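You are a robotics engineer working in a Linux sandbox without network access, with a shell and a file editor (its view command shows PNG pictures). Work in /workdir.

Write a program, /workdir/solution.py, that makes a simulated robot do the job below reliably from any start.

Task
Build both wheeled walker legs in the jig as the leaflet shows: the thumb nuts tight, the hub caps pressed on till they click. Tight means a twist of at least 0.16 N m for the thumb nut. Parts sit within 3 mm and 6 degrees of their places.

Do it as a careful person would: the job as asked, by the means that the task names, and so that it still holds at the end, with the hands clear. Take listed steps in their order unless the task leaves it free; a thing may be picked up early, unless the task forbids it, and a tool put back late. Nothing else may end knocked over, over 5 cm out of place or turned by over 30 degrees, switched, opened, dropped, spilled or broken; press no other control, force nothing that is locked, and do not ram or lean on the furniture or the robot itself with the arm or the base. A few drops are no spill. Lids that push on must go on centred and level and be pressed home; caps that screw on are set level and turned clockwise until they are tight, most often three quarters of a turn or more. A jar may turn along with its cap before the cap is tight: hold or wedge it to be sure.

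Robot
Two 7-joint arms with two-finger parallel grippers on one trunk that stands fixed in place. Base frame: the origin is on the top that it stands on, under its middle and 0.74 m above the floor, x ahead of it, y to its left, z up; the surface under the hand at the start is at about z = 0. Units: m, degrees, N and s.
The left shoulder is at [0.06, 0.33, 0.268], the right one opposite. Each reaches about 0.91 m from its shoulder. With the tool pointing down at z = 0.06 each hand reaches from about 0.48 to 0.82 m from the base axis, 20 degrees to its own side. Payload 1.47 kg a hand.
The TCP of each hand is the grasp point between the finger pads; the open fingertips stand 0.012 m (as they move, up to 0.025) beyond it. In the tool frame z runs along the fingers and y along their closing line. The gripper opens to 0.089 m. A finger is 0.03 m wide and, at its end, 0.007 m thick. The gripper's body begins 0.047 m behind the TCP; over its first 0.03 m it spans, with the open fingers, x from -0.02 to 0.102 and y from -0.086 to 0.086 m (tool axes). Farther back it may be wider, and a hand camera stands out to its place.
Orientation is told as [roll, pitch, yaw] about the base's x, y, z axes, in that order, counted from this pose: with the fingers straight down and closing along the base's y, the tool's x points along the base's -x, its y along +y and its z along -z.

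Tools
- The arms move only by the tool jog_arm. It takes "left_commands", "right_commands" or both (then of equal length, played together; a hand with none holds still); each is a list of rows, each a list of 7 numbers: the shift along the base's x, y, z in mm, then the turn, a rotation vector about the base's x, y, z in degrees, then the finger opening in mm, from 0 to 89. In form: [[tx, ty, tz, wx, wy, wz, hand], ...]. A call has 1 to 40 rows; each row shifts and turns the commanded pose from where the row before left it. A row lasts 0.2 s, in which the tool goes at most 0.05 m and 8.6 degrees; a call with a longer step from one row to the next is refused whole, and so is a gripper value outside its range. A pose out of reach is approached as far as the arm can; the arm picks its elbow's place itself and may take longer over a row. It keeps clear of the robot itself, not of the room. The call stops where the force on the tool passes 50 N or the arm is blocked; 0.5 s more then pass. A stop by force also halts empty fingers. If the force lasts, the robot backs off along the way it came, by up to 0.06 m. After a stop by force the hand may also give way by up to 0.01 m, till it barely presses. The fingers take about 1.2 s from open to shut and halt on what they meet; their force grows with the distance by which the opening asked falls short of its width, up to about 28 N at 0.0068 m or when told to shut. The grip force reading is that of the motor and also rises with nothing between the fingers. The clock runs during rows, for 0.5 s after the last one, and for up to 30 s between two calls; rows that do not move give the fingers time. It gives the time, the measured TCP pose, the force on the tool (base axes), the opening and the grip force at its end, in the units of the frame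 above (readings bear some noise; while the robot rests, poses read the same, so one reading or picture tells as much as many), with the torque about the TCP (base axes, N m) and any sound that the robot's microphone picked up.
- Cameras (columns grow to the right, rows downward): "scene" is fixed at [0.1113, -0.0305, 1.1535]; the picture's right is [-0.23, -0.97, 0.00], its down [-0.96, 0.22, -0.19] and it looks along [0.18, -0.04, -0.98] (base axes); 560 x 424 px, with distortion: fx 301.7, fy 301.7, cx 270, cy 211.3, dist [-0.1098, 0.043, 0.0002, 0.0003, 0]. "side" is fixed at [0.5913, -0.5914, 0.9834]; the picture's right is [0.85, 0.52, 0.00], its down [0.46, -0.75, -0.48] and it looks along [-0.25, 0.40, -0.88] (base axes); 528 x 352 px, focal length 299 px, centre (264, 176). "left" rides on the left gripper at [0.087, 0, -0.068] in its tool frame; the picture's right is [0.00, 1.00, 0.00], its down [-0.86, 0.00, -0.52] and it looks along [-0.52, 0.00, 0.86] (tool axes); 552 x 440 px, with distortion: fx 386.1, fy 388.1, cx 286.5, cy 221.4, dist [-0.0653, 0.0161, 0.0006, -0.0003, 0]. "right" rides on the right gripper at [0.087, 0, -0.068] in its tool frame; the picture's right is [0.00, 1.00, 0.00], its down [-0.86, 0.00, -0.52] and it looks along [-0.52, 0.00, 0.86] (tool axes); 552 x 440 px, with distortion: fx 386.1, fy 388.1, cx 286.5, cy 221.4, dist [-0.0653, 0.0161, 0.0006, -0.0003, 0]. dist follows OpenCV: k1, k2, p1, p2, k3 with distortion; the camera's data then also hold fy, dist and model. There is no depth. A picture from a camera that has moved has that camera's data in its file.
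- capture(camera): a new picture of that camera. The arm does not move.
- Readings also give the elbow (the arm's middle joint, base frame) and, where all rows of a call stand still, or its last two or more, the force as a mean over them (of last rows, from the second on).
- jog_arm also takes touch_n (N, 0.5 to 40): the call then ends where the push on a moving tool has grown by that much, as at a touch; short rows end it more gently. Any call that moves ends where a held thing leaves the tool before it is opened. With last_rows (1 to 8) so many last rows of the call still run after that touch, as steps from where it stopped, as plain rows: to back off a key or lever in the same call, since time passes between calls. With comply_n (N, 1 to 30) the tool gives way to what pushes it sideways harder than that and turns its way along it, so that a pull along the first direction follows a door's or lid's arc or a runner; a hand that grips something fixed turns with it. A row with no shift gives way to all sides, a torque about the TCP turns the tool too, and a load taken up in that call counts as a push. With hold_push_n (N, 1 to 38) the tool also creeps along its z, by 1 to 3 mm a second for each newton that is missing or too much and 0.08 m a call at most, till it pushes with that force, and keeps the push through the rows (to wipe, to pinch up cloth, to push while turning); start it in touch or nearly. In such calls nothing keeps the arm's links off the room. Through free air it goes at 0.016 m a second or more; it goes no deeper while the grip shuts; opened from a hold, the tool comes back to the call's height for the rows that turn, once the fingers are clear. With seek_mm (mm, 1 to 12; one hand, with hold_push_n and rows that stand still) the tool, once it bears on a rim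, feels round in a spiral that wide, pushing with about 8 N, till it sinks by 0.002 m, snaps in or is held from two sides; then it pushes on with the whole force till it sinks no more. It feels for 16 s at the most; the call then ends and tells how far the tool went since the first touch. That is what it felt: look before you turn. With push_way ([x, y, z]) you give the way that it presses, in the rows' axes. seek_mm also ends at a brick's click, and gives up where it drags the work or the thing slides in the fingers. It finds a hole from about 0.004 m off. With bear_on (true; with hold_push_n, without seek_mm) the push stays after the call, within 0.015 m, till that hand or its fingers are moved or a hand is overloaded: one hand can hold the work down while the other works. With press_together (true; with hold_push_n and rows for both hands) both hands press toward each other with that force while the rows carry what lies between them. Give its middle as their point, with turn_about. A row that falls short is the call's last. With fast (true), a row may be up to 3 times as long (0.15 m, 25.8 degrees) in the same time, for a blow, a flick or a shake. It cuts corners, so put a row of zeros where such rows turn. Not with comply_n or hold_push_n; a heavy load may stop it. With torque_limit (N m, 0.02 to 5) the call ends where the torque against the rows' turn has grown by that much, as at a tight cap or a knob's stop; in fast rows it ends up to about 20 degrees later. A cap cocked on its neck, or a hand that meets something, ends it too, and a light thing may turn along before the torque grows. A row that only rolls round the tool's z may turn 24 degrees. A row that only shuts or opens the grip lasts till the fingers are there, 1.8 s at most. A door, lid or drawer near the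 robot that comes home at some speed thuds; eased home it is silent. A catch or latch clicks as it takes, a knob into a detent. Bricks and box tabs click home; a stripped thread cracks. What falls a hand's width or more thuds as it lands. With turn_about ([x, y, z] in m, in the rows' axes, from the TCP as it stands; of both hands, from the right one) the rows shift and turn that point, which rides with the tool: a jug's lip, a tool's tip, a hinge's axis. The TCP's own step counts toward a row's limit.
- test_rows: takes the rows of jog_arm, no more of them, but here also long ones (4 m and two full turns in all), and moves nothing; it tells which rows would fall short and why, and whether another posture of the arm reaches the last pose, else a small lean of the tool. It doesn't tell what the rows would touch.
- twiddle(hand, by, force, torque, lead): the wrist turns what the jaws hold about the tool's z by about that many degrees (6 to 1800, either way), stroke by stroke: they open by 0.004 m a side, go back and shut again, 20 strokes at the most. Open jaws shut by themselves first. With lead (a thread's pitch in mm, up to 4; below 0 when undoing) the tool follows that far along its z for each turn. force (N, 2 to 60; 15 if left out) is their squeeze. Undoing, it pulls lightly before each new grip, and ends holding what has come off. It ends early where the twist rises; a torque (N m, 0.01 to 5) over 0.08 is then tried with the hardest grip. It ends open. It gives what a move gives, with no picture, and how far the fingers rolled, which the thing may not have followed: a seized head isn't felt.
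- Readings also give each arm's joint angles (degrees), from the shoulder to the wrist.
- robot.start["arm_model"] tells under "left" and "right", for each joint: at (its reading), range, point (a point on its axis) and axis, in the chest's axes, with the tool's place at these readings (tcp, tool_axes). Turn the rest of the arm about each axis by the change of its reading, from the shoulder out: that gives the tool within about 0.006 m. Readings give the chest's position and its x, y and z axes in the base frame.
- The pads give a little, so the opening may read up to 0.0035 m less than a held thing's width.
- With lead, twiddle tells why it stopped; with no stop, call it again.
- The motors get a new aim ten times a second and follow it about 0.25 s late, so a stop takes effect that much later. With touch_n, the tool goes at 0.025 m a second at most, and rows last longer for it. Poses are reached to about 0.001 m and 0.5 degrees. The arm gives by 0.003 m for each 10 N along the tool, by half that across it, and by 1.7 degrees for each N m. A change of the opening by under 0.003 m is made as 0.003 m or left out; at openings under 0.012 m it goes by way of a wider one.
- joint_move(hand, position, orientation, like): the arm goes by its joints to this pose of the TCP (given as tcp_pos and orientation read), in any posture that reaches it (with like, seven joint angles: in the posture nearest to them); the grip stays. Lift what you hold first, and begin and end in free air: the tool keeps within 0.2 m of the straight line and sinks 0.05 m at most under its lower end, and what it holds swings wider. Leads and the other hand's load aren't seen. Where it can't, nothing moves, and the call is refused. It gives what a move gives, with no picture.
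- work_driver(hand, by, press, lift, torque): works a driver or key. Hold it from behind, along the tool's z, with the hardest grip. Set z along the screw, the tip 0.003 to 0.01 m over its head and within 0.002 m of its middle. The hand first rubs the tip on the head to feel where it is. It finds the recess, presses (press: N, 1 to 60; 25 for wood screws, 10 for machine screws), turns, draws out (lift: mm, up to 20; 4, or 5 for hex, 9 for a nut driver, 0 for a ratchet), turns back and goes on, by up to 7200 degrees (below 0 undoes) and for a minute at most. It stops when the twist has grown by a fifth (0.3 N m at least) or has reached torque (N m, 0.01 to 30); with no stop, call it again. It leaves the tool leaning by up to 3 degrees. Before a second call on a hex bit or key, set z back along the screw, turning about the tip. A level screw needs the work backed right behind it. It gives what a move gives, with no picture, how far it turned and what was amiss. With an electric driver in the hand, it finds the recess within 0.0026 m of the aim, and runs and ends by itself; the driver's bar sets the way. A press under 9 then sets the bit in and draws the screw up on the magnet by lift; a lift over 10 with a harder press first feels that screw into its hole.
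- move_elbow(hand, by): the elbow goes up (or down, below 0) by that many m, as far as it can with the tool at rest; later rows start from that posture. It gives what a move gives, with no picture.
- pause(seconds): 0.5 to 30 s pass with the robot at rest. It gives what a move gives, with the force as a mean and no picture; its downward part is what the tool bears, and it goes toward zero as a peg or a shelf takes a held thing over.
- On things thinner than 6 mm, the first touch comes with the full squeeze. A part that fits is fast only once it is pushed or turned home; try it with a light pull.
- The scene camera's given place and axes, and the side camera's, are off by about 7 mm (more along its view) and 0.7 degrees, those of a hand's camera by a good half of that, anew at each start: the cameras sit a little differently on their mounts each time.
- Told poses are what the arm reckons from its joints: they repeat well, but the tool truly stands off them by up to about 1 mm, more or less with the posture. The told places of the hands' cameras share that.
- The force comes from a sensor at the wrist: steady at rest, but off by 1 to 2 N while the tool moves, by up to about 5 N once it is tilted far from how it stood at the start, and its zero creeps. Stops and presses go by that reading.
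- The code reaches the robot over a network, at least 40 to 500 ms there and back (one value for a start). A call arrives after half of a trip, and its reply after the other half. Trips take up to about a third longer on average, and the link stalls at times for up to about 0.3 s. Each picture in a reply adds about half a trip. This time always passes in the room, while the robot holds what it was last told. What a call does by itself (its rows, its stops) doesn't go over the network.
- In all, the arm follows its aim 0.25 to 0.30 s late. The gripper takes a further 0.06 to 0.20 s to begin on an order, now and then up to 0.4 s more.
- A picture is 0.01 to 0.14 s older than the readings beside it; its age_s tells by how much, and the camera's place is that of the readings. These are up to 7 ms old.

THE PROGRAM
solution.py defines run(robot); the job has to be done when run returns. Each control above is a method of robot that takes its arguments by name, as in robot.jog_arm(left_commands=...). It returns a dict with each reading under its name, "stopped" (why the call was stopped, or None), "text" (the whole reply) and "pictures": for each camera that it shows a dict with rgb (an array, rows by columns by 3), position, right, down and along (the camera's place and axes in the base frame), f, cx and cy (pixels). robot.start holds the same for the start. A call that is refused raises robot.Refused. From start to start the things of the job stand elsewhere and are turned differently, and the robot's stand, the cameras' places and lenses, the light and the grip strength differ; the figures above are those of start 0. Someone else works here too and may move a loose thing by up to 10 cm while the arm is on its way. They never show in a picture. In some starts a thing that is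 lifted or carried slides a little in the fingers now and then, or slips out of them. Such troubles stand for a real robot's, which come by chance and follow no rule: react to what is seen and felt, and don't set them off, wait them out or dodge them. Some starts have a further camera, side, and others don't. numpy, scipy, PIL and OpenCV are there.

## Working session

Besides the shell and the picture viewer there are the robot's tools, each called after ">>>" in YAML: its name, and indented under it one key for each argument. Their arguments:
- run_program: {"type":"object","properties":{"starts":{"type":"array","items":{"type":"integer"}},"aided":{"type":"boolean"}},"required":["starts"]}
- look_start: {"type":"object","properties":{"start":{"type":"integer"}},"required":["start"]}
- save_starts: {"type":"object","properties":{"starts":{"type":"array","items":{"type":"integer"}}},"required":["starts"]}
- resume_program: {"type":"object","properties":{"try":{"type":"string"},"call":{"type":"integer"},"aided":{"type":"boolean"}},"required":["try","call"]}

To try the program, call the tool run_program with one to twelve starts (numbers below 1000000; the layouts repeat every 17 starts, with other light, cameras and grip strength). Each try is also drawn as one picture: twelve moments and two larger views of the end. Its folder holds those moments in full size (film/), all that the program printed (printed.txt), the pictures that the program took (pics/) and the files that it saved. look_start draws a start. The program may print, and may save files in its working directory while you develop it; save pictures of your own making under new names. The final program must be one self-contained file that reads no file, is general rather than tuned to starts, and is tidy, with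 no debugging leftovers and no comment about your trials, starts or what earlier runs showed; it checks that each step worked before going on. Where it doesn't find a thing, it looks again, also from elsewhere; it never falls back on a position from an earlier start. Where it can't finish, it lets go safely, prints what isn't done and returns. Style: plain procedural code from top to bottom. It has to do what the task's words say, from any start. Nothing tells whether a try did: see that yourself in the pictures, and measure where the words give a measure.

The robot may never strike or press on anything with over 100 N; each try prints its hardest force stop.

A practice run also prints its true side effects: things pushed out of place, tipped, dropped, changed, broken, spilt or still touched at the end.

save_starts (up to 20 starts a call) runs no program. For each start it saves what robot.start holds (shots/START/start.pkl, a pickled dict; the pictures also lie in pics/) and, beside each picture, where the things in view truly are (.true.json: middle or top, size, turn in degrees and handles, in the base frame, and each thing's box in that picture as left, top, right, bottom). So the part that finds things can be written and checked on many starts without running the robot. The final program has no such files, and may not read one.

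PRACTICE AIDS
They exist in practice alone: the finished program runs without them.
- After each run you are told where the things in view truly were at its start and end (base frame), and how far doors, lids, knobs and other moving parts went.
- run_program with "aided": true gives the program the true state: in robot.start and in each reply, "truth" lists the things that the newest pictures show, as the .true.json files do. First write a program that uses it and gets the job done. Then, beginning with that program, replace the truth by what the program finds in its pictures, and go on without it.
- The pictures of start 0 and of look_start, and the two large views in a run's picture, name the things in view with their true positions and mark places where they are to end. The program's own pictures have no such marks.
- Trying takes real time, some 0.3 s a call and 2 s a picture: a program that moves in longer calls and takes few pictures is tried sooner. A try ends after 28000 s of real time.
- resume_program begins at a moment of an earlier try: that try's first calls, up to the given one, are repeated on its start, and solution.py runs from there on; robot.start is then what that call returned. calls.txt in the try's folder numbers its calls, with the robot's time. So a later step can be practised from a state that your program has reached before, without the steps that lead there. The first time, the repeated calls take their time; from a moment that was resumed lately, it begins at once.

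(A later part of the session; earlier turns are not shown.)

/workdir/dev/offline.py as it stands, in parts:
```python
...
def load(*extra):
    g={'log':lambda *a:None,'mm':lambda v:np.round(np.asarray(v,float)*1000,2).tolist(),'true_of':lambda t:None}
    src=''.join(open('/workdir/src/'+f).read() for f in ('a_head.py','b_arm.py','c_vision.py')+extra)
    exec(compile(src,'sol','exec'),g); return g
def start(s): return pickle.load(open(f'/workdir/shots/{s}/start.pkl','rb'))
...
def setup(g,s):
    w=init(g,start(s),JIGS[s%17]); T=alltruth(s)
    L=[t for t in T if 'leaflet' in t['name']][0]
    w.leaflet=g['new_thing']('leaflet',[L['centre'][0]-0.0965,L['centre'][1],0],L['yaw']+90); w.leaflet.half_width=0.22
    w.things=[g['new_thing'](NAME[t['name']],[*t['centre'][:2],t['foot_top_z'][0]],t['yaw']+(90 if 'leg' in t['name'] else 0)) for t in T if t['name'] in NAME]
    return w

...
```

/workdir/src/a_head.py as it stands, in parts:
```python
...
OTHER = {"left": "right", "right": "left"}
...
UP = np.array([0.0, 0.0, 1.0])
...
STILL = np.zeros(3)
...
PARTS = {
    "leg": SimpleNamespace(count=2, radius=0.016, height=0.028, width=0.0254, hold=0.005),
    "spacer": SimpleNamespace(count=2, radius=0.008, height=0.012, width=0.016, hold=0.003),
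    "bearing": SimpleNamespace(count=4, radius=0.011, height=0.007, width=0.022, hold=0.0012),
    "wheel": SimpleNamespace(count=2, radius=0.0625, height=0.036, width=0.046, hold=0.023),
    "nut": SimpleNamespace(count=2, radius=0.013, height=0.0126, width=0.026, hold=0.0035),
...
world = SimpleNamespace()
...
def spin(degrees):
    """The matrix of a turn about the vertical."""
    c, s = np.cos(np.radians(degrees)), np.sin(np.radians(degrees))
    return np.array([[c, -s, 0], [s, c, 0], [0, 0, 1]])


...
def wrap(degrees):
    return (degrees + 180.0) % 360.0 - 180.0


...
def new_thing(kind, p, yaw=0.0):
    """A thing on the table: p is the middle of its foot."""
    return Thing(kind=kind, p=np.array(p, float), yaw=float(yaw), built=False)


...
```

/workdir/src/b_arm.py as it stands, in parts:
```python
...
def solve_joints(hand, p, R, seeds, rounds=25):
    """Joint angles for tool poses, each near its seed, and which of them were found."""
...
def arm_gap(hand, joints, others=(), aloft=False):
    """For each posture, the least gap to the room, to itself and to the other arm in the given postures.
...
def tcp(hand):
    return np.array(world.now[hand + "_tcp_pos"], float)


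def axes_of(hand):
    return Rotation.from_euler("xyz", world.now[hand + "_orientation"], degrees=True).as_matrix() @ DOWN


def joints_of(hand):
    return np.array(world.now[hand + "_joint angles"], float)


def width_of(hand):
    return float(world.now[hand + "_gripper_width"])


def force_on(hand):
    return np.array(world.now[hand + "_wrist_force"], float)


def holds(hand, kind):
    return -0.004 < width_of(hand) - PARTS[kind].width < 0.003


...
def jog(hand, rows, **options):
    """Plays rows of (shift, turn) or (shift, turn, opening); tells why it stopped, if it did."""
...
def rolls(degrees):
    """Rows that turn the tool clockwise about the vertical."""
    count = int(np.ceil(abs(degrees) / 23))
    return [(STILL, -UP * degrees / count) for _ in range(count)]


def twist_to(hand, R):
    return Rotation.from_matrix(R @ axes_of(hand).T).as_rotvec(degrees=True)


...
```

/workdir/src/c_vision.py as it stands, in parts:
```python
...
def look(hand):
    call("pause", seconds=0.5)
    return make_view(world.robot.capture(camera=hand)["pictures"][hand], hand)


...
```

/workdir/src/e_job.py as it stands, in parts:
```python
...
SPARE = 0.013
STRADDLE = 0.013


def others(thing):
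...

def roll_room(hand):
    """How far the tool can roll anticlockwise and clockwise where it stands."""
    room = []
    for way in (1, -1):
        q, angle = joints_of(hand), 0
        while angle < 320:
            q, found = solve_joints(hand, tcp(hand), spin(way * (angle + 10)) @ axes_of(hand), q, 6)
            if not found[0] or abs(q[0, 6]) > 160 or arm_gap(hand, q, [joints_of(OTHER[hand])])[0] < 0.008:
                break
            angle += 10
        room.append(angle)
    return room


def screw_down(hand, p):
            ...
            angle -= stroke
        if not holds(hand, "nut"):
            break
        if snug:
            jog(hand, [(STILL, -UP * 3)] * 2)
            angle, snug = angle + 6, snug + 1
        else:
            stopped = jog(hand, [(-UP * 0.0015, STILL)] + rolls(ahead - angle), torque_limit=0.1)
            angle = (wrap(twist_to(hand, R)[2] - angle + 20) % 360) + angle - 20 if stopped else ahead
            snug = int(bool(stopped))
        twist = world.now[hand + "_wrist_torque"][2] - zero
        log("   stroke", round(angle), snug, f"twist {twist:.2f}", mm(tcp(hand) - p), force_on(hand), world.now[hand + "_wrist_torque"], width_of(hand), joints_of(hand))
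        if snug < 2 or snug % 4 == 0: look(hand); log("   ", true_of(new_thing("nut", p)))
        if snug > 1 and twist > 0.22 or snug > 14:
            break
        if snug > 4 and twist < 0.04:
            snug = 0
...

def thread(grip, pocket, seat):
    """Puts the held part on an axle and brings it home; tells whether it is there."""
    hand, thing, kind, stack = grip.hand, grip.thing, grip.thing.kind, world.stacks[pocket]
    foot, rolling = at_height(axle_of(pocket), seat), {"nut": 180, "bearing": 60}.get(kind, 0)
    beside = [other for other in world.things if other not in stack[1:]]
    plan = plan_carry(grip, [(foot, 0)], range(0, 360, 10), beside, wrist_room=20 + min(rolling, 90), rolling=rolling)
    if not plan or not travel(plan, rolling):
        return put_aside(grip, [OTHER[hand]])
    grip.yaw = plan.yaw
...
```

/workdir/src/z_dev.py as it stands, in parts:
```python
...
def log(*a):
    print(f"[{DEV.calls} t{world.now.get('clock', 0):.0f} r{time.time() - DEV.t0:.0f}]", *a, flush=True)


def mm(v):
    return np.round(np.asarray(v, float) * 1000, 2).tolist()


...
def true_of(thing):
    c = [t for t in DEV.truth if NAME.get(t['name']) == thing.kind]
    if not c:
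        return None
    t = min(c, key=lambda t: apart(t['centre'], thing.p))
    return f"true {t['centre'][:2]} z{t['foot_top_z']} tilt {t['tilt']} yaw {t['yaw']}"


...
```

```bash
cd /workdir && cat dev/offline.py dev/show.py; ls runs dev shots; cat runs/011_start1/printed.txt | tail -40 | cut -c1-250
```

```text
import pickle, sys, json, time, numpy as np, cv2
np.set_printoptions(precision=3,suppress=True,linewidth=200)
def load(*extra):
    g={'log':lambda *a:None,'mm':lambda v:np.round(np.asarray(v,float)*1000,2).tolist(),'true_of':lambda t:None}
    src=''.join(open('/workdir/src/'+f).read() for f in ('a_head.py','b_arm.py','c_vision.py')+extra)
    exec(compile(src,'sol','exec'),g); return g
def start(s): return pickle.load(open(f'/workdir/shots/{s}/start.pkl','rb'))
def truth(s): return json.load(open(f'/workdir/shots/{s}/pics/000_scene.true.json'))['things']
def init(g,now,jig=(0.39,-0.06)):
    w=g['world']; w.now=now; w.rng=np.random.default_rng(0); w.heard=''
    w.opening={h:0.089 for h in g['HANDS']}; w.grip=None; w.lost_at={}; w.stacks={0.072:[],-0.072:[]}; w.mount={h:np.zeros(6) for h in g['HANDS']}
    w.jig=g['new_thing']('jig',[*jig,0]); w.leaflet=g['new_thing']('leaflet',[jig[0]+0.17,jig[1],0]); w.leaflet.half_width=0.30; w.things=[]
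    return w

JIGS={0:(.389,-.16),1:(.389,-.06),2:(.389,-.11),3:(.339,-.01),4:(.339,-.11),5:(.339,-.01),6:(.339,-.11),7:(.389,-.06),8:(.389,-.06),9:(.339,-.01),10:(.239,.09),11:(.339,-.01),12:(.389,-.16),13:(.339,-.06),14:(.389,-.06),15:(.389,-.16),16:(.389,-.06)}
NAME={'walker leg':'leg','spacer':'spacer','ball bearing':'bearing','walker wheel':'wheel','thumb nut':'nut','hub cap':'cap','left parts board':'board','right parts board':'board'}
def alltruth(s):
    import glob
    T={}
    for f in glob.glob(f'/workdir/shots/{s}/pics/*.true.json'):
        for t in json.load(open(f))['things']: T[(t['name'],tuple(t['centre']))]=t
    return list(T.values())
def setup(g,s):
    w=init(g,start(s),JIGS[s%17]); T=alltruth(s)
    L=[t for t in T if 'leaflet' in t['name']][0]
    w.leaflet=g['new_thing']('leaflet',[L['centre'][0]-0.0965,L['centre'][1],0],L['yaw']+90); w.leaflet.half_width=0.22
    w.things=[g['new_thing'](NAME[t['name']],[*t['centre'][:2],t['foot_top_z'][0]],t['yaw']+(90 if 'leg' in t['name'] else 0)) for t in T if t['name'] in NAME]
    return w

def getview(g,path,mount=None):
    from types import SimpleNamespace
    d=pickle.load(open(path,'rb')); d['raw']=d['rgb']
    d['rgb']=cv2.GaussianBlur(np.asarray(d['rgb'],np.float32),(0,0),0.6)
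    d['clear']=np.unpackbits(d['clear'])[:d['rgb'].shape[0]*d['rgb'].shape[1]].reshape(d['rgb'].shape[:2]).astype(np.float32)
    v=SimpleNamespace(**d)
    return g['mounted'](v,mount[v.camera]) if mount else v
def getstate(g,path):
    from types import SimpleNamespace
    def un(x):
        if isinstance(x,tuple) and x and isinstance(x[0],str) and x[0]=='ns': return (g['Thing'] if x[1]=='Thing' else SimpleNamespace)(**{k:un(v) for k,v in x[2].items()})
        if isinstance(x,list): return [un(v) for v in x]
        if isinstance(x,dict): return {k:un(v) for k,v in x.items()}
        return x
    n,st=pickle.load(open(path,'rb')); vars(g['world']).update({k:un(v) for k,v in st.items()}); return g['world']
def draw(g,v,shapes,scale=1,crop=None,gamma=0.8,mask=True,dots=True):
    im=np.ascontiguousarray(v.raw[:,:,::-1]).copy(); im=(255*(im/255.)**gamma).astype(np.uint8)
    if mask: im[v.clear<0.5,0]=np.minimum(im[v.clear<0.5,0].astype(int)+60,255)
    x0,y0=0,0
    if crop is not None:
        c,r=crop; x0,y0=int(c[0]-r),int(c[1]-r); im=cv2.copyMakeBorder(im,300,300,300,300,0)[y0+300:y0+300+2*r,x0+300:x0+300+2*r]
    im=cv2.resize(im,None,fx=scale,fy=scale,interpolation=cv2.INTER_CUBIC)
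    for corners in shapes:
        wts,_=g['outline'](v,corners); uv=(g['project'](v,wts@corners)-[x0,y0]+0.5)*scale-0.5
        for p in uv:
            if np.abs(p).max()<5000: cv2.circle(im,(int(round(p[0]*8)),int(round(p[1]*8))),8,(0,255,0),-1,cv2.LINE_AA,3)
    cv2.putText(im,str(v.n),(3,14),0,0.5,(0,255,255),1)
    return im
def sheet(ims,cols,out='/workdir/pics/m0.png'):
    H=max(i.shape[0] for i in ims);W=max(i.shape[1] for i in ims)
    ims=[cv2.copyMakeBorder(i,0,H-i.shape[0],0,W-i.shape[1],0) for i in ims]
    while len(ims)%cols: ims.append(ims[0]*0)
    cv2.imwrite(out,np.vstack([np.hstack(ims[k:k+cols]) for k in range(0,len(ims),cols)]))
from offline import *
# usage: show.py run cols scale crop(cx,cy,r or -) numbers...
g=load('d_find.py','e_job.py')
import glob
run=glob.glob(f'/workdir/runs/{sys.argv[1]}_*')[0]; cols=int(sys.argv[2]); sc=float(sys.argv[3])
crop=None if sys.argv[4]=='-' else list(map(int,sys.argv[4].split(',')))
ims=[]
for n in sys.argv[5:]:
    v=getview(g,f'{run}/view_{int(n):04d}.pkl')
    ims.append(draw(g,v,[],sc,None if crop is None else (crop[:2],crop[2]),mask=False))
sheet(ims,cols)
dev:
cal005.npy
cal005b.npy
geo.py
hull.pkl
kin.py
lib0.py
mont.py
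offline.py
show.py
t1.py
t10.py
t11.py
t12.py
t13.py
t14.py
t15.py
t16.py
t17.py
t18.py
t19.py
t2.py
t20.py
t21.py
t3.py
t4.py
t5.py
t6.py
t6b.py
t7.py
t8.py
t9.py
vis0.py

runs:
002_start0
003_start0
004_start2
005_start1
006_start1
007_start1
008_start1
009_start1
010_start1
011_start1
012_start0
012_start10
012_start13
012_start5

shots:
0
1
10
11
12
13
14
15
16
2
3
4
5
6
7
8
9
[527 t882 r2744]    press [0.16, 1.43, -1.1] [-1.8  0.4 27.5] [-0.7  0.5  0.2] 0.0137
[528 t884 r2765] pressed -1.1 False
[532 t888 r2779] bearing in place? [-0.06, 1.88, 0.0] 0.0 m0.82 s1.00 true [0.276, 0.012] z[0.052, 0.059] tilt 0 yaw -163.0
[532 t888 r2779] CHECKPOINT 9
[532 t888 r2779] ===== 9 ('bearing', 0.0845, -0.072)
[538 t895 r2797] bearing left high [443.83, 420.01, 20.0] -0.0 low [0.1, -0.23, 0.0] m1.00 s1.00 both [-0.06, -0.08, -0.2] m1.00 true [0.444, 0.42] z[0.02, 0.027] tilt 0 yaw -90.0
[543 t902 r2817] gripped 0.0216 27.4 at [0.17, 0.0, 26.7] seen [-0.19, -0.01, -0.0] 1.0
[552 t918 r2876]    held [0.04, -0.01, 0.0] 1.0
[552 t918 r2876] axle [0.25, 1.08, 0.7] m0.51 s0.91 [274.13, -131.86, 11.3]
[555 t922 r2892]    approach [0.32, 0.11, -0.2] [ 0.08 -0.06  0.1 ]
[556 t924 r2905] entered [-0.6, 0.77, 100.0] [ 0.2 -0.3  1. ]
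[557 t930 r2956]    wrung [0.32, -0.39, 0.8] [-0.2  0.9  5.8] [0.04, 0.05, 0.05] 0.0216
[558 t934 r2992]    wrung [0.12, -0.29, -2.9] [-0.5  1.2  6.4] [0.01, 0.03, 0.06] 0.0216
[558 t934 r2992] let go [0.12, -0.29, 2.6] [-0.5  1.2  6.4]
[563 t941 r3018]    press [-0.23, 0.06, 3.1] [0. 0. 0.] [ 0.1  0.3 -0.2] 0.0127
[564 t942 r3026]    press [0.07, -0.24, 3.0] [-0.7  1.1  3.7] [-0.3 -0.2 -0.2] 0.0125
[565 t944 r3035]    press [0.07, -0.04, 3.0] [-1.  -1.1  5.8] [ 0.1 -0.1  0.3] 0.0125
[566 t945 r3042]    press [0.27, -0.24, 2.9] [-1.3  1.9 12.2] [ 0.2 -0.1  0.3] 0.0127
[567 t946 r3053]    press [0.37, -0.14, 1.9] [-1.   1.5 16.2] [ 0.4  0.5 -0.2] 0.0127
[568 t948 r3066]    press [0.77, -0.54, -1.9] [-0.1  0.4 16.2] [-0.2 -0.1 -0.2] 0.0127
[569 t949 r3079]    press [0.47, -0.24, -2.0] [-0.7  1.2 21.7] [ 0.3  0.2 -0.1] 0.0127
[570 t950 r3098]    press [0.77, -0.54, -2.0] [-0.3  1.3 28.8] [-0.   0.1 -0.1] 0.0127
[571 t953 r3119] pressed -2.0 False
[575 t957 r3134] bearing in place? [-0.05, -1.41, 0.0] 0.0 m0.82 s1.00 true [0.275, -0.132] z[0.052, 0.059] tilt 0 yaw -15.0
[575 t957 r3134] CHECKPOINT 10
[575 t957 r3134] ===== 10 ('nut', 0.0915, 0.072)
[581 t967 r3155] nut left high [216.72, 88.57, 0.0] -0.0 low [-0.22, 0.45, 0.0] m0.98 s1.00 both [-0.18, 0.4, 0.04] m0.96 true [0.217, 0.089] z[0.0, 0.013] tilt 0 yaw 112.0
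[586 t975 r3175] gripped 0.0252 27.5 at [0.42, -0.0, 29.56] seen [0.13, -0.02, -0.0] 1.0
[594 t987 r3217]    held [-0.04, 0.05, -0.0] 1.0
[594 t987 r3217] axle [-0.75, -0.65, 0.57] m0.76 s1.00 [275.69, 12.21, 11.43]
[597 t991 r3230]    approach [0.46, -0.35, -0.16] [ 0.  0. -0.]
[598 t994 r3246] entered [0.79, -0.89, 99.94] [-1.   0.9  0.2]
[599 t1036 r3477]     twiddle stopped:  {'fingers rolled': 720.0, 'strokes': 5}
[599 t1036 r3477] fingers rolled: 720.0 | strokes: 5 [-0.94, 1.05, 6.34] [0.1 0.3 0.6] [-0.05, 0.01, 0.0] 0.0384
[601 t1037 r3482] true [0.275, 0.013] z[0.096, 0.109] tilt 0 yaw 148.0
[602 t1070 r3623]     twiddle stopped: the arm has no room for the strokes {'fingers rolled': 3.0, 'strokes': 5}
[602 t1070 r3623] fingers rolled: 3.0 | strokes: 5 | stopped: the arm has no room for the strokes [-2.04, -1.65, 7.34] [3.4 1.6 1.2] [0.13, 0.04, -0.01] 0.0252
[604 t1071 r3635] true [0.274, 0.011] z[0.096, 0.109] tilt 1 yaw 148.0
[608 t1076 r3666] nut in place? [-1.52, -2.72, 0.0] 0.0 m0.26 s1.00 true [0.271, 0.014] z[0.108, 0.123] tilt 3 yaw 148.0
[608 t1076 r3666] STUCK not in place
```

```bash
cd /workdir && python3 - <<'E'
s=open('src/e_job.py').read()
s=s.replace("angle = (wrap(twist_to(hand, R)[2] - angle + 20) % 360) + angle - 20 if stopped else ahead","angle = (twist_to(hand, R)[2] - angle + 20) % 360 + angle - 20 if stopped else ahead")
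open('src/e_job.py','w').write(s)
E
cat > dev/fake.py <<'E'
"""Kinematic stand-in for the robot, with true vision: checks planning and code paths."""
import sys, os
os.environ['OMP_NUM_THREADS']='1'; os.environ['OPENBLAS_NUM_THREADS']='1'
from offline import *
from types import SimpleNamespace
from scipy.spatial.transform import Rotation
import traceback
def simulate(s, verbose=False, seed=0):
    g=load('d_find.py','e_job.py'); w=setup(g,s); w.rng=np.random.default_rng(seed)
    H=g['HANDS']; st=start(s)
    S=SimpleNamespace(q={h:np.array(st[h+'_joint angles'],float) for h in H},width={h:0.089 for h in H},clock=0.,calls=0,turned=0.,torque=0.,notes=[],mingap=1,step='')
    def note(*a):
        S.notes.append(' '.join(map(str,(S.step,)+a)))
        if verbose: print(S.notes[-1])
    def pose(h):
        o,a=g['link_frames'](h,S.q[h]); return o[0,7],a[0,7]
    def reading(stopped=None):
        r={'stopped':stopped,'text':'','clock':S.clock}
        for h in H:
            p,R=pose(h)
            r.update({h+'_tcp_pos':p,h+'_orientation':Rotation.from_matrix(R@g['DOWN']).as_euler('xyz',degrees=True),h+'_joint angles':S.q[h].copy(),h+'_gripper_width':S.width[h],h+'_wrist_force':[0,0,0],h+'_wrist_torque':[0,0,S.torque],h+'_finger_force':0})
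        return r
    def check(h,what):
        gap=g['arm_gap'](h,S.q[h],[S.q[g['OTHER'][h]]])[0]
        if gap<0.004 and gap<S.mingap-0.001: note('gap',h,what,round(gap,4))
        S.mingap=min(S.mingap,gap)
    class Robot:
        class Refused(Exception): pass
        def pause(self,seconds): S.clock+=seconds; return reading()
        def joint_move(self,hand,position,orientation,like):
            S.clock+=1+np.abs(S.q[hand]-like).max()/60; S.q[hand]=np.array(like); check(hand,'joint'); return reading()
        def jog_arm(self,left_commands=None,right_commands=None,**o):
            h='left' if left_commands else 'right'; rows=np.array(left_commands or right_commands); assert len(rows)<=40, len(rows)
            p,R=pose(h); S.clock+=0.8
            for row in rows:
                roll=np.linalg.norm(row[:3])<1e-9 and np.linalg.norm(np.cross(row[3:6],R[:,2]))<0.5
                assert np.linalg.norm(row[:3])<=50 and np.linalg.norm(row[3:6])<=(24 if roll else 8.6), row
                p=p+row[:3]/1000; R=g['turn'](np.radians(row[3:6]))@R; S.clock+=0.2
                if 'hold_push_n' in o: p=p-[0,0,0.0003]
                q,ok=g['solve_joints'](h,p,R,S.q[h],12)
                if not ok[0] or np.abs(q[0]-S.q[h]).max()>40: note('unreachable',h,p,S.q[h]); return reading('blocked')
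                S.q[h]=q[0]; check(h,'jog')
                S.width[h]=row[6]/1000
                if S.kind and abs(S.width[h]-(g['PARTS'][S.kind].width-0.008))<1e-6: S.width[h]=g['PARTS'][S.kind].width
                if S.kind=='nut' and abs(S.width[h]-0.026)<1e-6 and w.grip is None and row[5]<0:
                    S.turned-=row[5]; S.torque=max(0,(S.turned-2800)*0.006)
                    if S.torque>o.get('torque_limit',9): return reading('torque')
                elif S.width[h]>0.03: S.torque=0
            return reading()
    w.robot=Robot(); S.kind=None; w.now=reading()
    g['log']=lambda *a: note(*a) if a and a[0] in ('no way','no room','put aside','roll room','blocked','moved') else None
    g['look']=lambda hand: (g['call']('pause',seconds=0.5),SimpleNamespace(tool_p=pose(hand)[0],tool_R=pose(hand)[1]))[1]
    g['notice']=lambda view,but=None: None
    def refine(views,thing,*a,**k):
        t=g['new_thing'](thing.kind,thing.p,thing.yaw); t.match=t.seen=1; return t
    g['refine']=refine
    g['fit_held']=lambda view,grip: SimpleNamespace(**{**vars(grip),'match':1,'at':grip.at.copy()})
    def press(hand,p,R,least,most): g['glide'](hand,p,R); w.heard='click'; return 0.
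    g['press']=press
    take0=g['take']
    def take(plan):
        S.kind=plan.thing.kind; S.turned=0
        tilt=round(np.degrees(np.arccos(-plan.R[2,2])))
        if verbose or tilt or plan.cost>12: note('take',plan.hand,S.kind,plan.thing.p,'tilt',tilt,'cost',round(plan.cost,1))
        return take0(plan)
    g['take']=take
    t0=time.process_time()
    try:
        if os.environ.get('LEAF'):
            g['DEV']=SimpleNamespace(truth=[]); L=w.leaflet; w.leaflet=g['new_thing']('leaflet',g['on_thing'](w.jig,(0.17,0,0))); w.leaflet.half_width=0.3
            g['find_leaflet'](); note('leaflet look',[np.round(pose(h)[0]-w.jig.p,2) for h in H],S.clock); w.leaflet=L
        for kind,seat in g['STEPS']:
            for pocket in (0.072,-0.072):
                S.step=f'{kind}{pocket:+.2f}'; g['build_step'](kind,seat,pocket)
        end='done'
    except g['Stuck'] as e: end=f'STUCK {S.step} {e}'
    except Exception: end=traceback.format_exc()
    return f'--- {s} seed {seed}: {end} clock {S.clock:.0f} cpu {time.process_time()-t0:.0f} mingap {S.mingap:.3f}\n'+'\n'.join('   '+n[:170] for n in S.notes)
if __name__=='__main__':
    import multiprocessing as mp
    seed=int(os.environ.get('SEED',0))
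    starts=[int(a) for a in sys.argv[1:]] or range(17)
    from functools import partial
    with mp.Pool(2) as P:
        for r in P.imap(partial(simulate,seed=seed),starts): print(r,flush=True)
E
cd dev && time LEAF=1 python3 fake.py 1 5
```

```text
--- 1 seed 0: done clock 791 cpu 11 mingap -0.015
    leaflet look [array([-0.08,  0.  ,  0.34]), array([-0.04, -0.37,  0.35])] 3.82416395213518
   nut+0.07 roll room 110 130 [ 109.492   41.357  -75.532  114.87  -133.708  -62.261  -49.5  ]
   nut+0.07 gap left jog 0.0024
   nut+0.07 gap left jog -0.0008
   nut+0.07 gap left jog -0.0039
   nut+0.07 gap left jog -0.0062
   nut+0.07 gap left jog -0.0096
   nut+0.07 gap left jog -0.0119
   nut+0.07 gap left jog -0.0143
   nut+0.07 unreachable left [0.274 0.012 0.118] [ 109.926   42.902  -76.681  115.299 -131.94   -62.947 -159.193]
   nut+0.07 unreachable left [0.274 0.012 0.118] [ 110.504   44.419  -78.128  115.572 -130.359  -64.012 -160.806]
   nut+0.07 unreachable left [0.274 0.012 0.118] [ 111.051   46.078  -79.61   115.86  -128.696  -65.199 -162.268]
   nut-0.07 roll room 130 190 [ 96.967 -43.28  -56.02  158.184 -42.231  57.759  -8.4  ]
--- 5 seed 0: Traceback (most recent call last):
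  File "/workdir/dev/fake.py", line 74, in simulate
    S.step=f'{kind}{pocket:+.2f}'; g['build_step'](kind,seat,pocket)
                                   ~~~~~~~~~~~~~~~^^^^^^^^^^^^^^^^^^
  File "sol", line 1503, in build_step
  File "/workdir/dev/fake.py", line 63, in take
    tilt=round(np.degrees(np.arccos(-plan.R[2,2])))
ValueError: cannot convert float NaN to integer
 clock 312 cpu 7 mingap 0.015
    leaflet look [array([-0.08,  0.  ,  0.34]), array([ 0.09, -0.46,  0.28])] 3.904539337844973
   wheel+0.07 put aside nut [399.0, -220.0, 0.0] foot [399.0, -220.0, -12.0]/workdir/dev/fake.py:63: RuntimeWarning: invalid value encountered in arccos
  tilt=round(np.degrees(np.arccos(-plan.R[2,2])))

real	0m12.056s
user	0m17.913s
sys	0m0.577s
```

```bash
cd /workdir && python3 - <<'E'
s=open('src/e_job.py').read()
a=s.index('def roll_room(hand):'); b=s.index('def thread(grip')
new='''def roll_room(hand, way, most):
    """How far the tool can roll where it stands, clockwise for way 1 and anticlockwise for way -1."""
    q, angle = joints_of(hand), 0
    while angle < most:
        q, found = solve_joints(hand, tcp(hand), spin(-way * (angle + 10)) @ axes_of(hand), q, 6)
        turning_away = abs(q[0, 6]) < abs(joints_of(hand)[6])
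        gap = arm_gap(hand, [q[0], joints_of(hand)], [joints_of(OTHER[hand])])
        if not found[0] or (abs(q[0, 6]) > 160 and not turning_away) or gap[0] < min(gap[1] - 0.001, 0.008):
            break
        angle += 10
    return angle


def regrip(hand, p, most):
    """Opens the fingers from the nut, rolls back and takes it again, upright at p."""
    shut, upright = world.opening[hand], np.degrees(np.cross(axes_of(hand)[:, 2], -UP))
    jog(hand, [(STILL, STILL, PARTS["nut"].width + 0.009)] + [((p - tcp(hand)) / 3, upright / 3)] * 3
        + rolls(-roll_room(hand, -1, most)) + [(STILL, STILL, shut)])


def screw_down(hand, p):
    """Turns the nut in the fingers down its thread stroke by stroke, gripping anew at p; gives the twist it took."""
    world.grip, zero, twist = None, world.now[hand + "_wrist_torque"][2], 0.0
    for _ in range(24):
        ahead = roll_room(hand, 1, 320)
        snug = jog(hand, [(-UP * 0.0015, STILL)] + rolls(ahead), torque_limit=0.1)
        log("   stroke", ahead, bool(snug), mm(tcp(hand) - p), force_on(hand), world.now[hand + "_wrist_torque"], width_of(hand), joints_of(hand))
        look(hand); log("   ", world.now[hand + "_wrist_torque"], true_of(new_thing("nut", p)))
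        regrip(hand, p, 110 if snug else 320)
        if not holds(hand, "nut"):
            break
        for k in range(min(roll_room(hand, 1, 110), 110) // 5 if snug else 0):
            jog(hand, [(STILL, -UP * 2.5)] * 2)
            twist = world.now[hand + "_wrist_torque"][2] - zero
            log("   tighten", f"twist {twist:.2f}", mm(tcp(hand) - p), force_on(hand), world.now[hand + "_wrist_torque"], width_of(hand), world.now[hand + "_orientation"])
            if abs(twist) > TIGHT:
                look(hand); log("   ", world.now[hand + "_wrist_torque"], true_of(new_thing("nut", p)))
                return abs(twist)
            if k > 2 and abs(twist) < 0.04:
                break
    return abs(twist)


'''
s=s[:a]+new+s[b:]
s=s.replace("STRADDLE = 0.013\n","STRADDLE = 0.013\nTIGHT = 0.23\n")
open('src/e_job.py','w').write(s)
s=open('dev/fake.py').read()
s=s.replace("np.arccos(-plan.R[2,2])","np.arccos(min(1,-plan.R[2,2]))")
s=s.replace("""                q,ok=g['solve_joints'](h,p,R,S.q[h],12)
""","""                q=S.q[h]
                for back in (0.75,0.5,0.25,0) if abs(row[5])>8 else (0,):
                    q,ok=g['solve_joints'](h,p,g['turn'](-back*np.radians(row[3:6]))@R,q,12)
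""")
s=s.replace("('no way','no room','put aside','roll room','blocked','moved')","('no way','no room','put aside','blocked','moved')")
s=s.replace("    take0=g['take']\n","""    take0=g['take']; sd0=g['screw_down']
    def sd(hand,p):
        t=S.clock; rr=g['roll_room'](hand,1,320)+g['roll_room'](hand,-1,320); r=sd0(hand,p); note('screw',hand,'room',rr,'time',round(S.clock-t),'twist',round(r,2)); return r
    g['screw_down']=sd
""")
open('dev/fake.py','w').write(s)
E
cd dev && time LEAF=1 python3 fake.py
```

```text
--- 0 seed 0: STUCK wheel-0.07 a wheel could not be fitted clock 655 cpu 36 mingap 0.032
    leaflet look [array([-0.07,  0.01,  0.38]), array([-0.11, -0.34,  0.37])] 5.55506148835453
   wheel-0.07 put aside wheel [179.0, 110.0, 0.0] foot [179.0, 110.0, -12.0]
   wheel-0.07 put aside wheel [179.0, 110.0, 0.0] foot [179.0, 110.0, -12.0]
   wheel-0.07 put aside wheel [179.0, 110.0, 0.0] foot [179.0, 110.0, -12.0]
   wheel-0.07 put aside wheel [179.0, 110.0, 0.0] foot [179.0, 110.0, -12.0]
   wheel-0.07 put aside wheel [179.0, 110.0, 0.0] foot [179.0, 110.0, -12.0]
   wheel-0.07 put aside wheel [179.0, 110.0, 0.0] foot [179.0, 110.0, -12.0]
   wheel-0.07 put aside wheel [179.0, 140.0, 0.0] foot [179.0, 140.0, -12.0]
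   wheel-0.07 put aside wheel [179.0, 110.0, 0.0] foot [179.0, 110.0, -12.0]
   wheel-0.07 put aside wheel [179.0, 110.0, 0.0] foot [179.0, 110.0, -12.0]
   wheel-0.07 put aside wheel [209.0, 140.0, 0.0] foot [209.0, 140.0, -12.0]
--- 1 seed 0: done clock 766 cpu 14 mingap 0.009
    leaflet look [array([-0.08,  0.  ,  0.34]), array([-0.04, -0.37,  0.35])] 3.82416395213518
   nut+0.07 screw left room 240 time 95 twist 0.25
   nut-0.07 screw right room 350 time 87 twist 0.25
--- 2 seed 0: done clock 786 cpu 14 mingap 0.027
    leaflet look [array([-0.08,  0.  ,  0.34]), array([-0.07, -0.35,  0.33])] 7.6494477666941725
   wheel+0.07 take left cap [0.135 0.044 0.   ] tilt 40 cost 6.1
   wheel+0.07 put aside cap [149.0, 70.0, 0.0] foot [149.0, 70.0, -12.0]
   nut+0.07 screw left room 310 time 87 twist 0.24
   nut-0.07 screw right room 340 time 86 twist 0.25
--- 3 seed 0: done clock 796 cpu 14 mingap 0.029
    leaflet look [array([-0.08,  0.  ,  0.34]), array([-0.  , -0.31,  0.35])] 3.603022492472319
   nut+0.07 screw left room 340 time 91 twist 0.25
   nut-0.07 screw right room 340 time 91 twist 0.25
   cap-0.07 put aside cap [249.0, -250.0, 0.0] foot [249.0, -250.0, -12.0]
   cap-0.07 unreachable right [ 0.203 -0.024  0.155] [171.123 -38.543 -84.451 125.858 137.177 -65.837  -1.023]
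--- 4 seed 0: STUCK wheel-0.07 a wheel could not be fitted clock 648 cpu 37 mingap 0.022
    leaflet look [array([-0.08,  0.  ,  0.34]), array([-0.18, -0.27,  0.4 ])] 6.32237381322973
   wheel-0.07 put aside wheel [129.0, 130.0, 0.0] foot [129.0, 130.0, -12.0]
   wheel-0.07 put aside wheel [129.0, 130.0, 0.0] foot [129.0, 130.0, -12.0]
   wheel-0.07 put aside wheel [99.0, 130.0, 0.0] foot [99.0, 130.0, -12.0]
   wheel-0.07 put aside wheel [159.0, 130.0, 0.0] foot [159.0, 130.0, -12.0]
   wheel-0.07 put aside wheel [99.0, 130.0, 0.0] foot [99.0, 130.0, -12.0]
   wheel-0.07 put aside wheel [129.0, 130.0, 0.0] foot [129.0, 130.0, -12.0]
   wheel-0.07 put aside wheel [69.0, 130.0, 0.0] foot [69.0, 130.0, -12.0]
   wheel-0.07 put aside wheel [99.0, 130.0, 0.0] foot [99.0, 130.0, -12.0]
   wheel-0.07 put aside wheel [129.0, 130.0, 0.0] foot [129.0, 130.0, -12.0]
   wheel-0.07 put aside wheel [129.0, 130.0, 0.0] foot [129.0, 130.0, -12.0]
--- 5 seed 0: STUCK wheel+0.07 a wheel could not be fitted clock 613 cpu 40 mingap 0.015
    leaflet look [array([-0.08,  0.  ,  0.34]), array([ 0.09, -0.46,  0.28])] 3.904539337844973
   wheel+0.07 put aside nut [399.0, -220.0, 0.0] foot [399.0, -220.0, -12.0]
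   wheel+0.07 put aside wheel [99.0, 170.0, 0.0] foot [99.01, 170.0, -12.0]
   wheel+0.07 put aside wheel [99.0, 170.0, 0.0] foot [99.0, 170.0, -12.0]
   wheel+0.07 put aside wheel [99.0, 170.0, 0.0] foot [99.0, 170.0, -12.0]
   wheel+0.07 put aside wheel [99.0, 170.0, 0.0] foot [99.0, 170.0, -12.0]
   wheel+0.07 put aside wheel [99.0, 170.0, 0.0] foot [99.01, 170.0, -12.0]
   wheel+0.07 put aside wheel [189.0, 230.0, 0.0] foot [189.0, 230.0, -12.0]
   wheel+0.07 put aside wheel [189.0, 230.0, 0.0] foot [189.0, 230.0, -12.0]
   wheel+0.07 put aside wheel [189.0, 230.0, 0.0] foot [189.0, 230.0, -12.0]
   wheel+0.07 put aside wheel [189.0, 230.0, 0.0] foot [189.0, 230.0, -12.0]
--- 6 seed 0: STUCK wheel-0.07 a wheel could not be fitted clock 699 cpu 46 mingap 0.025
    leaflet look [array([-0.08,  0.  ,  0.34]), array([ 0.12, -0.28,  0.27])] 6.728933950657764
   wheel+0.07 put aside nut [429.0, 220.0, 0.0] foot [429.0, 220.0, -12.0]
   wheel-0.07 put aside wheel [129.0, 130.0, 0.0] foot [129.0, 130.0, -12.0]
   wheel-0.07 put aside wheel [219.0, 160.0, 0.0] foot [219.0, 160.0, -12.0]
   wheel-0.07 put aside wheel [219.0, 160.0, 0.0] foot [219.0, 160.0, -12.0]
   wheel-0.07 put aside wheel [219.0, 160.0, 0.0] foot [219.0, 160.0, -12.0]
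   wheel-0.07 put aside wheel [249.0, 160.0, 0.0] foot [249.0, 160.0, -12.0]
   wheel-0.07 put aside wheel [219.0, 160.0, 0.0] foot [219.0, 160.0, -12.0]
   wheel-0.07 put aside wheel [219.0, 160.0, 0.0] foot [219.0, 160.0, -12.0]
   wheel-0.07 put aside wheel [249.0, 160.0, 0.0] foot [249.0, 160.0, -12.0]
   wheel-0.07 put aside wheel [249.0, 160.0, 0.0] foot [249.0, 160.0, -12.0]
   wheel-0.07 put aside wheel [249.0, 160.0, 0.0] foot [249.0, 160.0, -12.0]
--- 7 seed 0: STUCK leg-0.07 no leg is within reach clock 208 cpu 24 mingap -0.026
    leaflet look [array([-0.08,  0.  ,  0.34]), array([ 0.05, -0.34,  0.26])] 3.82640632963619
   leg+0.07 gap right jog -0.0258
   leg+0.07 put aside leg [299.0, -330.0, 0.0] foot [299.0, -330.0, -12.0]
   leg+0.07 put aside leg [299.0, -330.0, 0.0] foot [299.0, -330.0, -12.0]
   leg+0.07 put aside leg [299.0, -330.0, 0.0] foot [299.0, -330.0, -12.0]
   leg+0.07 put aside leg [299.0, -330.0, 0.0] foot [299.0, -330.0, -12.0]
   leg+0.07 put aside leg [329.0, -330.0, 0.0] foot [329.0, -330.0, -12.0]
--- 8 seed 0: done clock 782 cpu 18 mingap 0.009
    leaflet look [array([-0.08,  0.  ,  0.34]), array([-0.02, -0.47,  0.33])] 3.6348411260107225
   wheel-0.07 unreachable left [ 0.29  -0.192  0.17 ] [  79.317   63.338  -51.488   39.739 -135.628  -89.388  -25.701]
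   bearing-0.07 unreachable left [ 0.295 -0.19   0.15 ] [  75.002   59.991  -32.442   41.135 -152.156  -84.026  -15.781]
   nut+0.07 screw left room 280 time 92 twist 0.26
   nut-0.07 screw right room 350 time 91 twist 0.25
--- 9 seed 0: STUCK cap+0.07 a cap could not be fitted clock 1051 cpu 52 mingap 0.039
    leaflet look [array([-0.08,  0.  ,  0.34]), array([ 0.01, -0.42,  0.34])] 3.947625360355107
   wheel+0.07 put aside nut [279.0, 200.0, 0.0] foot [279.0, 200.0, -12.0]
   nut+0.07 screw left room 370 time 90 twist 0.25
   nut-0.07 unreachable right [ 0.222 -0.02   0.152] [171.551 -35.588 -88.511 123.662 139.67  -64.012  11.787]
   nut-0.07 unreachable right [ 0.224 -0.082  0.118] [ 170.775  -14.18  -105.836  131.397  160.965  -46.27    83.024]
   nut-0.07 unreachable right [ 0.224 -0.082  0.118] [ 170.702  -14.237 -105.726  131.404  160.883  -46.287   90.259]
   nut-0.07 screw right room 300 time 102 twist 0.25
   cap+0.07 put aside cap [429.0, -220.0, 0.0] foot [429.0, -220.0, -12.0]
   cap+0.07 put aside cap [429.0, -220.0, 0.0] foot [429.0, -220.0, -12.0]
   cap+0.07 put aside cap [429.0, -220.0, 0.0] foot [429.0, -220.0, -12.0]
   cap+0.07 put aside cap [429.0, -220.0, 0.0] foot [429.0, -220.0, -12.0]
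   cap+0.07 put aside cap [429.0, -220.0, 0.0] foot [429.0, -220.0, -12.0]
   cap+0.07 put aside cap [429.0, -220.0, 0.0] foot [429.0, -220.0, -12.0]
   cap+0.07 put aside cap [429.0, -220.0, 0.0] foot [429.0, -220.0, -12.0]
   cap+0.07 put aside cap [429.0, -220.0, 0.0] foot [429.0, -220.0, -12.0]
   cap+0.07 put aside cap [429.0, -220.0, 0.0] foot [429.0, -220.0, -12.0]
   cap+0.07 put aside cap [429.0, -220.0, 0.0] foot [429.0, -220.0, -12.0]
--- 10 seed 0: STUCK leg-0.07 there is no free place to set a leg down clock 56 cpu 4 mingap 0.032
    leaflet look [array([-0.08,  0.  ,  0.34]), array([ 0.1 , -0.28,  0.35])] 3.798529247319366
--- 11 seed 0: STUCK leg-0.07 there is no free place to set a leg down clock 64 cpu 6 mingap 0.027
    leaflet look [array([-0.08,  0.  ,  0.34]), array([ 0.05, -0.5 ,  0.31])] 3.7465205167193734
--- 12 seed 0: STUCK wheel-0.07 a wheel could not be fitted clock 645 cpu 47 mingap 0.028
    leaflet look [array([-0.08,  0.  ,  0.34]), array([ 0.1 , -0.35,  0.3 ])] 7.990281294117441
   wheel-0.07 put aside wheel [209.0, 200.0, 0.0] foot [209.0, 200.0, -12.0]
   wheel-0.07 put aside wheel [239.0, 260.0, 0.0] foot [239.0, 260.0, -12.0]
   wheel-0.07 put aside wheel [239.0, 260.0, 0.0] foot [239.0, 260.0, -12.0]
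   wheel-0.07 put aside wheel [239.0, 260.0, 0.0] foot [239.0, 260.0, -12.0]
   wheel-0.07 put aside wheel [239.0, 260.0, 0.0] foot [239.0, 260.0, -12.0]
   wheel-0.07 put aside wheel [239.0, 260.0, 0.0] foot [239.0, 260.0, -12.0]
   wheel-0.07 put aside wheel [239.0, 260.0, 0.0] foot [239.0, 260.0, -12.0]
   wheel-0.07 put aside wheel [239.0, 260.0, 0.0] foot [239.0, 260.0, -12.0]
   wheel-0.07 put aside wheel [239.0, 260.0, 0.0] foot [239.0, 260.0, -12.0]
   wheel-0.07 put aside wheel [239.0, 260.0, 0.0] foot [239.0, 260.0, -12.0]
--- 13 seed 0: done clock 824 cpu 17 mingap 0.008
    leaflet look [array([-0.08,  0.  ,  0.34]), array([-0.  , -0.45,  0.35])] 3.8285876477832566
   nut+0.07 screw right room 330 time 86 twist 0.26
   nut-0.07 take left nut [0.087 0.221 0.   ] tilt 40 cost 6.7
   nut-0.07 put aside nut [309.0, 150.0, 0.0] foot [309.0, 150.0, -12.0]
   nut-0.07 screw left room 190 time 107 twist 0.24
--- 14 seed 0: done clock 751 cpu 14 mingap 0.009
    leaflet look [array([-0.08,  0.  ,  0.34]), array([ 0.06, -0.4 ,  0.25])] 3.637222314259261
   wheel-0.07 unreachable left [ 0.299 -0.189  0.17 ] [  77.23    62.811  -46.794   38.397 -139.572  -88.847  -15.694]
   nut+0.07 screw left room 290 time 90 twist 0.24
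   nut-0.07 screw right room 350 time 88 twist 0.24
--- 15 seed 0: STUCK wheel-0.07 a wheel could not be fitted clock 644 cpu 43 mingap 0.027
    leaflet look [array([-0.08,  0.  ,  0.34]), array([-0.07, -0.34,  0.39])] 6.2125900835909444
   wheel-0.07 put aside wheel [179.0, 140.0, 0.0] foot [179.0, 140.0, -12.0]
   wheel-0.07 put aside wheel [209.0, 140.0, 0.0] foot [209.0, 140.0, -12.0]
   wheel-0.07 put aside wheel [179.0, 110.0, 0.0] foot [179.0, 110.0, -12.0]
   wheel-0.07 put aside wheel [209.0, 140.0, 0.0] foot [209.0, 140.0, -12.0]
   wheel-0.07 put aside wheel [179.0, 140.0, 0.0] foot [179.0, 140.0, -12.0]
   wheel-0.07 put aside wheel [179.0, 140.0, 0.0] foot [179.0, 140.0, -12.0]
   wheel-0.07 put aside wheel [179.0, 140.0, 0.0] foot [179.0, 140.0, -12.0]
   wheel-0.07 put aside wheel [209.0, 140.0, 0.0] foot [209.0, 140.0, -12.0]
   wheel-0.07 put aside wheel [209.0, 110.0, 0.0] foot [209.0, 110.0, -12.0]
   wheel-0.07 put aside wheel [209.0, 140.0, 0.0] foot [209.0, 140.0, -12.0]
--- 16 seed 0: done clock 779 cpu 14 mingap 0.009
    leaflet look [array([-0.08,  0.  ,  0.34]), array([-0.  , -0.45,  0.33])] 3.635810599830597
   wheel-0.07 unreachable left [ 0.309 -0.183  0.17 ] [  76.304   62.231  -45.078   38.874 -141.186  -88.315   -6.093]
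   nut+0.07 screw left room 250 time 100 twist 0.26
   nut-0.07 screw right room 340 time 91 twist 0.25
real	3m54.534s
user	7m18.836s
sys	0m1.162s
```

```bash
cd /workdir && python3 - <<'E'
s=open('dev/fake.py').read()
s=s.replace("    t0=time.process_time()\n","""    def watch(name):
        f=g[name]
        def h(*a,**k):
            r=f(*a,**k)
            if not r: note(name,'failed',a[0] if isinstance(a[0],str) else a[0].hand, (a[0].joints.round(),a[0].p,round(a[0].gap,3)) if name=='travel' else '')
            return r
        g[name]=h
    for n in ('plan_carry','travel','make_room','find_way'): watch(n)
    pa0=g['put_aside']
    def pa(*a,**k):
        S.aside=getattr(S,'aside',0)+1
        if S.aside>3: raise g['Stuck']('too many')
        return pa0(*a,**k)
    g['put_aside']=pa
    t0=time.process_time()
""")
open('dev/fake.py','w').write(s)
E
cd dev && time python3 fake.py 0 5 7 9 10 11
```

```text
--- 0 seed 0: STUCK spacer-0.07 there is no free place to set a spacer down clock 112 cpu 7 mingap 0.039
   spacer-0.07 find_way failed right 
   spacer-0.07 travel failed right (array([ -67.,  -49.,   60.,  143., -137.,  -73.,   16.]), array([ 0.274, -0.232,  0.068]), np.float64(0.078))
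--- 5 seed 0: STUCK wheel+0.07 too many clock 390 cpu 19 mingap 0.015
   wheel+0.07 put aside nut [339.0, -220.0, 0.0] foot [339.0, -220.0, -12.0]
   wheel+0.07 find_way failed left 
   wheel+0.07 travel failed left (array([108., -40., -45., 149., -30.,  65.,  93.]), array([0.224, 0.062, 0.099]), np.float64(0.077))
   wheel+0.07 put aside wheel [249.0, 230.0, 0.0] foot [249.0, 230.0, -12.0]
   wheel+0.07 find_way failed left 
   wheel+0.07 travel failed left (array([119., -48., -53., 148., -39.,  71., 102.]), array([0.224, 0.062, 0.099]), np.float64(0.074))
   wheel+0.07 put aside wheel [249.0, 230.0, 0.0] foot [249.0, 230.0, -12.0]
   wheel+0.07 find_way failed left 
   wheel+0.07 travel failed left (array([116., -46., -51., 148., -37.,  69.,  80.]), array([0.224, 0.062, 0.099]), np.float64(0.074))
--- 7 seed 0: STUCK leg-0.07 no leg is within reach clock 35 cpu 1 mingap 0.042

--- 9 seed 0: done clock 804 cpu 16 mingap 0.008
   wheel+0.07 put aside nut [279.0, 200.0, 0.0] foot [279.0, 200.0, -12.0]
   nut+0.07 screw left room 350 time 89 twist 0.23
   nut-0.07 screw right room 300 time 96 twist 0.24
   nut-0.07 unreachable right [ 0.224 -0.082  0.145] [ 105.321    5.559  -51.602  129.739 -174.036  -46.957 -142.943]
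   nut-0.07 unreachable right [ 0.224 -0.082  0.15 ] [ 105.321    5.559  -51.602  129.739 -174.036  -46.957 -142.943]
   cap+0.07 unreachable right [ 0.224 -0.082  0.15 ] [ 105.321    5.559  -51.602  129.739 -174.036  -46.957 -142.943]
--- 10 seed 0: STUCK leg-0.07 there is no free place to set a leg down clock 54 cpu 4 mingap 0.032
   leg-0.07 plan_carry failed right 
   leg-0.07 plan_carry failed right 
--- 11 seed 0: STUCK leg-0.07 there is no free place to set a leg down clock 61 cpu 5 mingap 0.026
   leg-0.07 find_way failed right 
   leg-0.07 travel failed right (array([-35., -46.,  66., 137.,  44.,  71.,   6.]), array([ 0.339, -0.082,  0.042]), np.float64(0.05))
   leg-0.07 plan_carry failed right 
real	0m28.026s
user	0m50.348s
sys	0m0.896s
```

```bash
cd /workdir/dev && cat > t22.py <<'E'
import fake, sys, numpy as np
from offline import *
import offline
load0=fake.load
def load1(*a):
    g=load0(*a); fw=g['find_way']
    def find_way(hand,goal,others):
        r=fw(hand,goal,others)
        if r is None:
            st=g['joints_of'](hand)
            print('FAIL',hand,'start',st.round(),'goal',goal.round(),'others',np.round(others),'ends',g['arm_gap'](hand,[st,goal],others,aloft=True),'noaloft',g['arm_gap'](hand,[st,goal],others))
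            q=g['between'](st,goal)[::4]
            print(g['arm_gap'](hand,q,others,aloft=True)); print(g['arm_gap'](hand,q,others)); print(np.degrees(np.arccos(-g['link_frames'](hand,q)[1][:,7,2,2].clip(-1,1))).round())
        return r
    g['find_way']=find_way
    return g
fake.load=load1
for s in sys.argv[1:]: print(fake.simulate(int(s)))
E
python3 t22.py 0 5 11 2>&1 | cut -c1-220
```

```text
FAIL right start [-63.  26.  57. 103. -24.  64. -98.] goal [ -67.  -49.   60.  143. -137.  -73.   16.] others [] ends [0.047 0.047] noaloft [0.111 0.078]
[0.047 0.089 0.104 0.093 0.085 0.092 0.117 0.148 0.151 0.105 0.07  0.049]
[0.111 0.118 0.104 0.093 0.085 0.092 0.117 0.148 0.17  0.145 0.117 0.09 ]
[ 0. 18. 33. 47. 57. 62. 63. 59. 50. 38. 24.  8.]
--- 0 seed 0: STUCK spacer-0.07 there is no free place to set a spacer down clock 112 cpu 7 mingap 0.039
   spacer-0.07 find_way failed right 
   spacer-0.07 travel failed right (array([ -67.,  -49.,   60.,  143., -137.,  -73.,   16.]), array([ 0.274, -0.232,  0.068]), np.float64(0.078))
FAIL left start [149. -42. -34. 154. 156. -64.  93.] goal [108. -40. -45. 149. -30.  65.  93.] others [] ends [0.031 0.031] noaloft [0.068 0.077]
[0.031 0.017 0.019 0.023 0.06  0.085 0.101 0.104 0.101 0.096 0.091 0.074 0.059 0.058 0.046 0.033]
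[0.068 0.037 0.024 0.023 0.061 0.085 0.101 0.104 0.101 0.096 0.091 0.074 0.059 0.058 0.054 0.066]
[ 0. 13. 25. 37. 47. 55. 61. 64. 65. 63. 58. 51. 42. 31. 19.  7.]
FAIL left start [118. -53. -55. 147. 137. -74. 100.] goal [119. -48. -53. 148. -39.  71. 102.] others [] ends [0.031 0.031] noaloft [0.057 0.074]
[0.031 0.016 0.022 0.044 0.062 0.063 0.064 0.065 0.066 0.067 0.068 0.07  0.071 0.058 0.037]
[0.057 0.058 0.059 0.061 0.062 0.063 0.064 0.065 0.066 0.067 0.068 0.07  0.071 0.072 0.068]
[ 0. 15. 29. 42. 53. 63. 69. 72. 72. 68. 61. 51. 39. 26. 11.]
FAIL left start [117. -52. -55. 147. 138. -74.  80.] goal [116. -46. -51. 148. -37.  69.  80.] others [] ends [0.031 0.031] noaloft [0.057 0.074]
[0.031 0.017 0.022 0.044 0.061 0.063 0.064 0.065 0.066 0.067 0.068 0.069 0.071 0.058 0.037]
[0.057 0.058 0.059 0.06  0.061 0.063 0.064 0.065 0.066 0.067 0.068 0.069 0.071 0.072 0.069]
[ 0. 15. 29. 42. 53. 62. 68. 71. 71. 67. 60. 50. 39. 26. 11.]
--- 5 seed 0: STUCK wheel+0.07 too many clock 390 cpu 19 mingap 0.015
   wheel+0.07 put aside nut [339.0, -220.0, 0.0] foot [339.0, -220.0, -12.0]
   wheel+0.07 find_way failed left 
   wheel+0.07 travel failed left (array([108., -40., -45., 149., -30.,  65.,  93.]), array([0.224, 0.062, 0.099]), np.float64(0.077))
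   wheel+0.07 put aside wheel [249.0, 230.0, 0.0] foot [249.0, 230.0, -12.0]
   wheel+0.07 find_way failed left 
   wheel+0.07 travel failed left (array([119., -48., -53., 148., -39.,  71., 102.]), array([0.224, 0.062, 0.099]), np.float64(0.074))
   wheel+0.07 put aside wheel [249.0, 230.0, 0.0] foot [249.0, 230.0, -12.0]
   wheel+0.07 find_way failed left 
   wheel+0.07 travel failed left (array([116., -46., -51., 148., -37.,  69.,  80.]), array([0.224, 0.062, 0.099]), np.float64(0.074))
FAIL right start [ -70.  -54.   57.  147. -135.  -76.  143.] goal [-35. -46.  66. 137.  44.  71.   6.] others [] ends [0.026 0.041] noaloft [0.026 0.081]
[ 0.026  0.007 -0.006  0.001  0.024  0.052  0.051  0.051  0.052  0.054  0.057  0.06   0.063  0.045  0.037  0.041]
[0.026 0.064 0.06  0.056 0.054 0.052 0.051 0.051 0.052 0.054 0.057 0.06  0.064 0.069 0.075 0.081]
[ 0. 15. 29. 42. 53. 63. 69. 73. 73. 70. 63. 54. 42. 29. 15.  0.]
--- 11 seed 0: STUCK leg-0.07 there is no free place to set a leg down clock 61 cpu 5 mingap 0.026
   leg-0.07 find_way failed right 
   leg-0.07 travel failed right (array([-35., -46.,  66., 137.,  44.,  71.,   6.]), array([ 0.339, -0.082,  0.042]), np.float64(0.05))
   leg-0.07 plan_carry failed right 
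```

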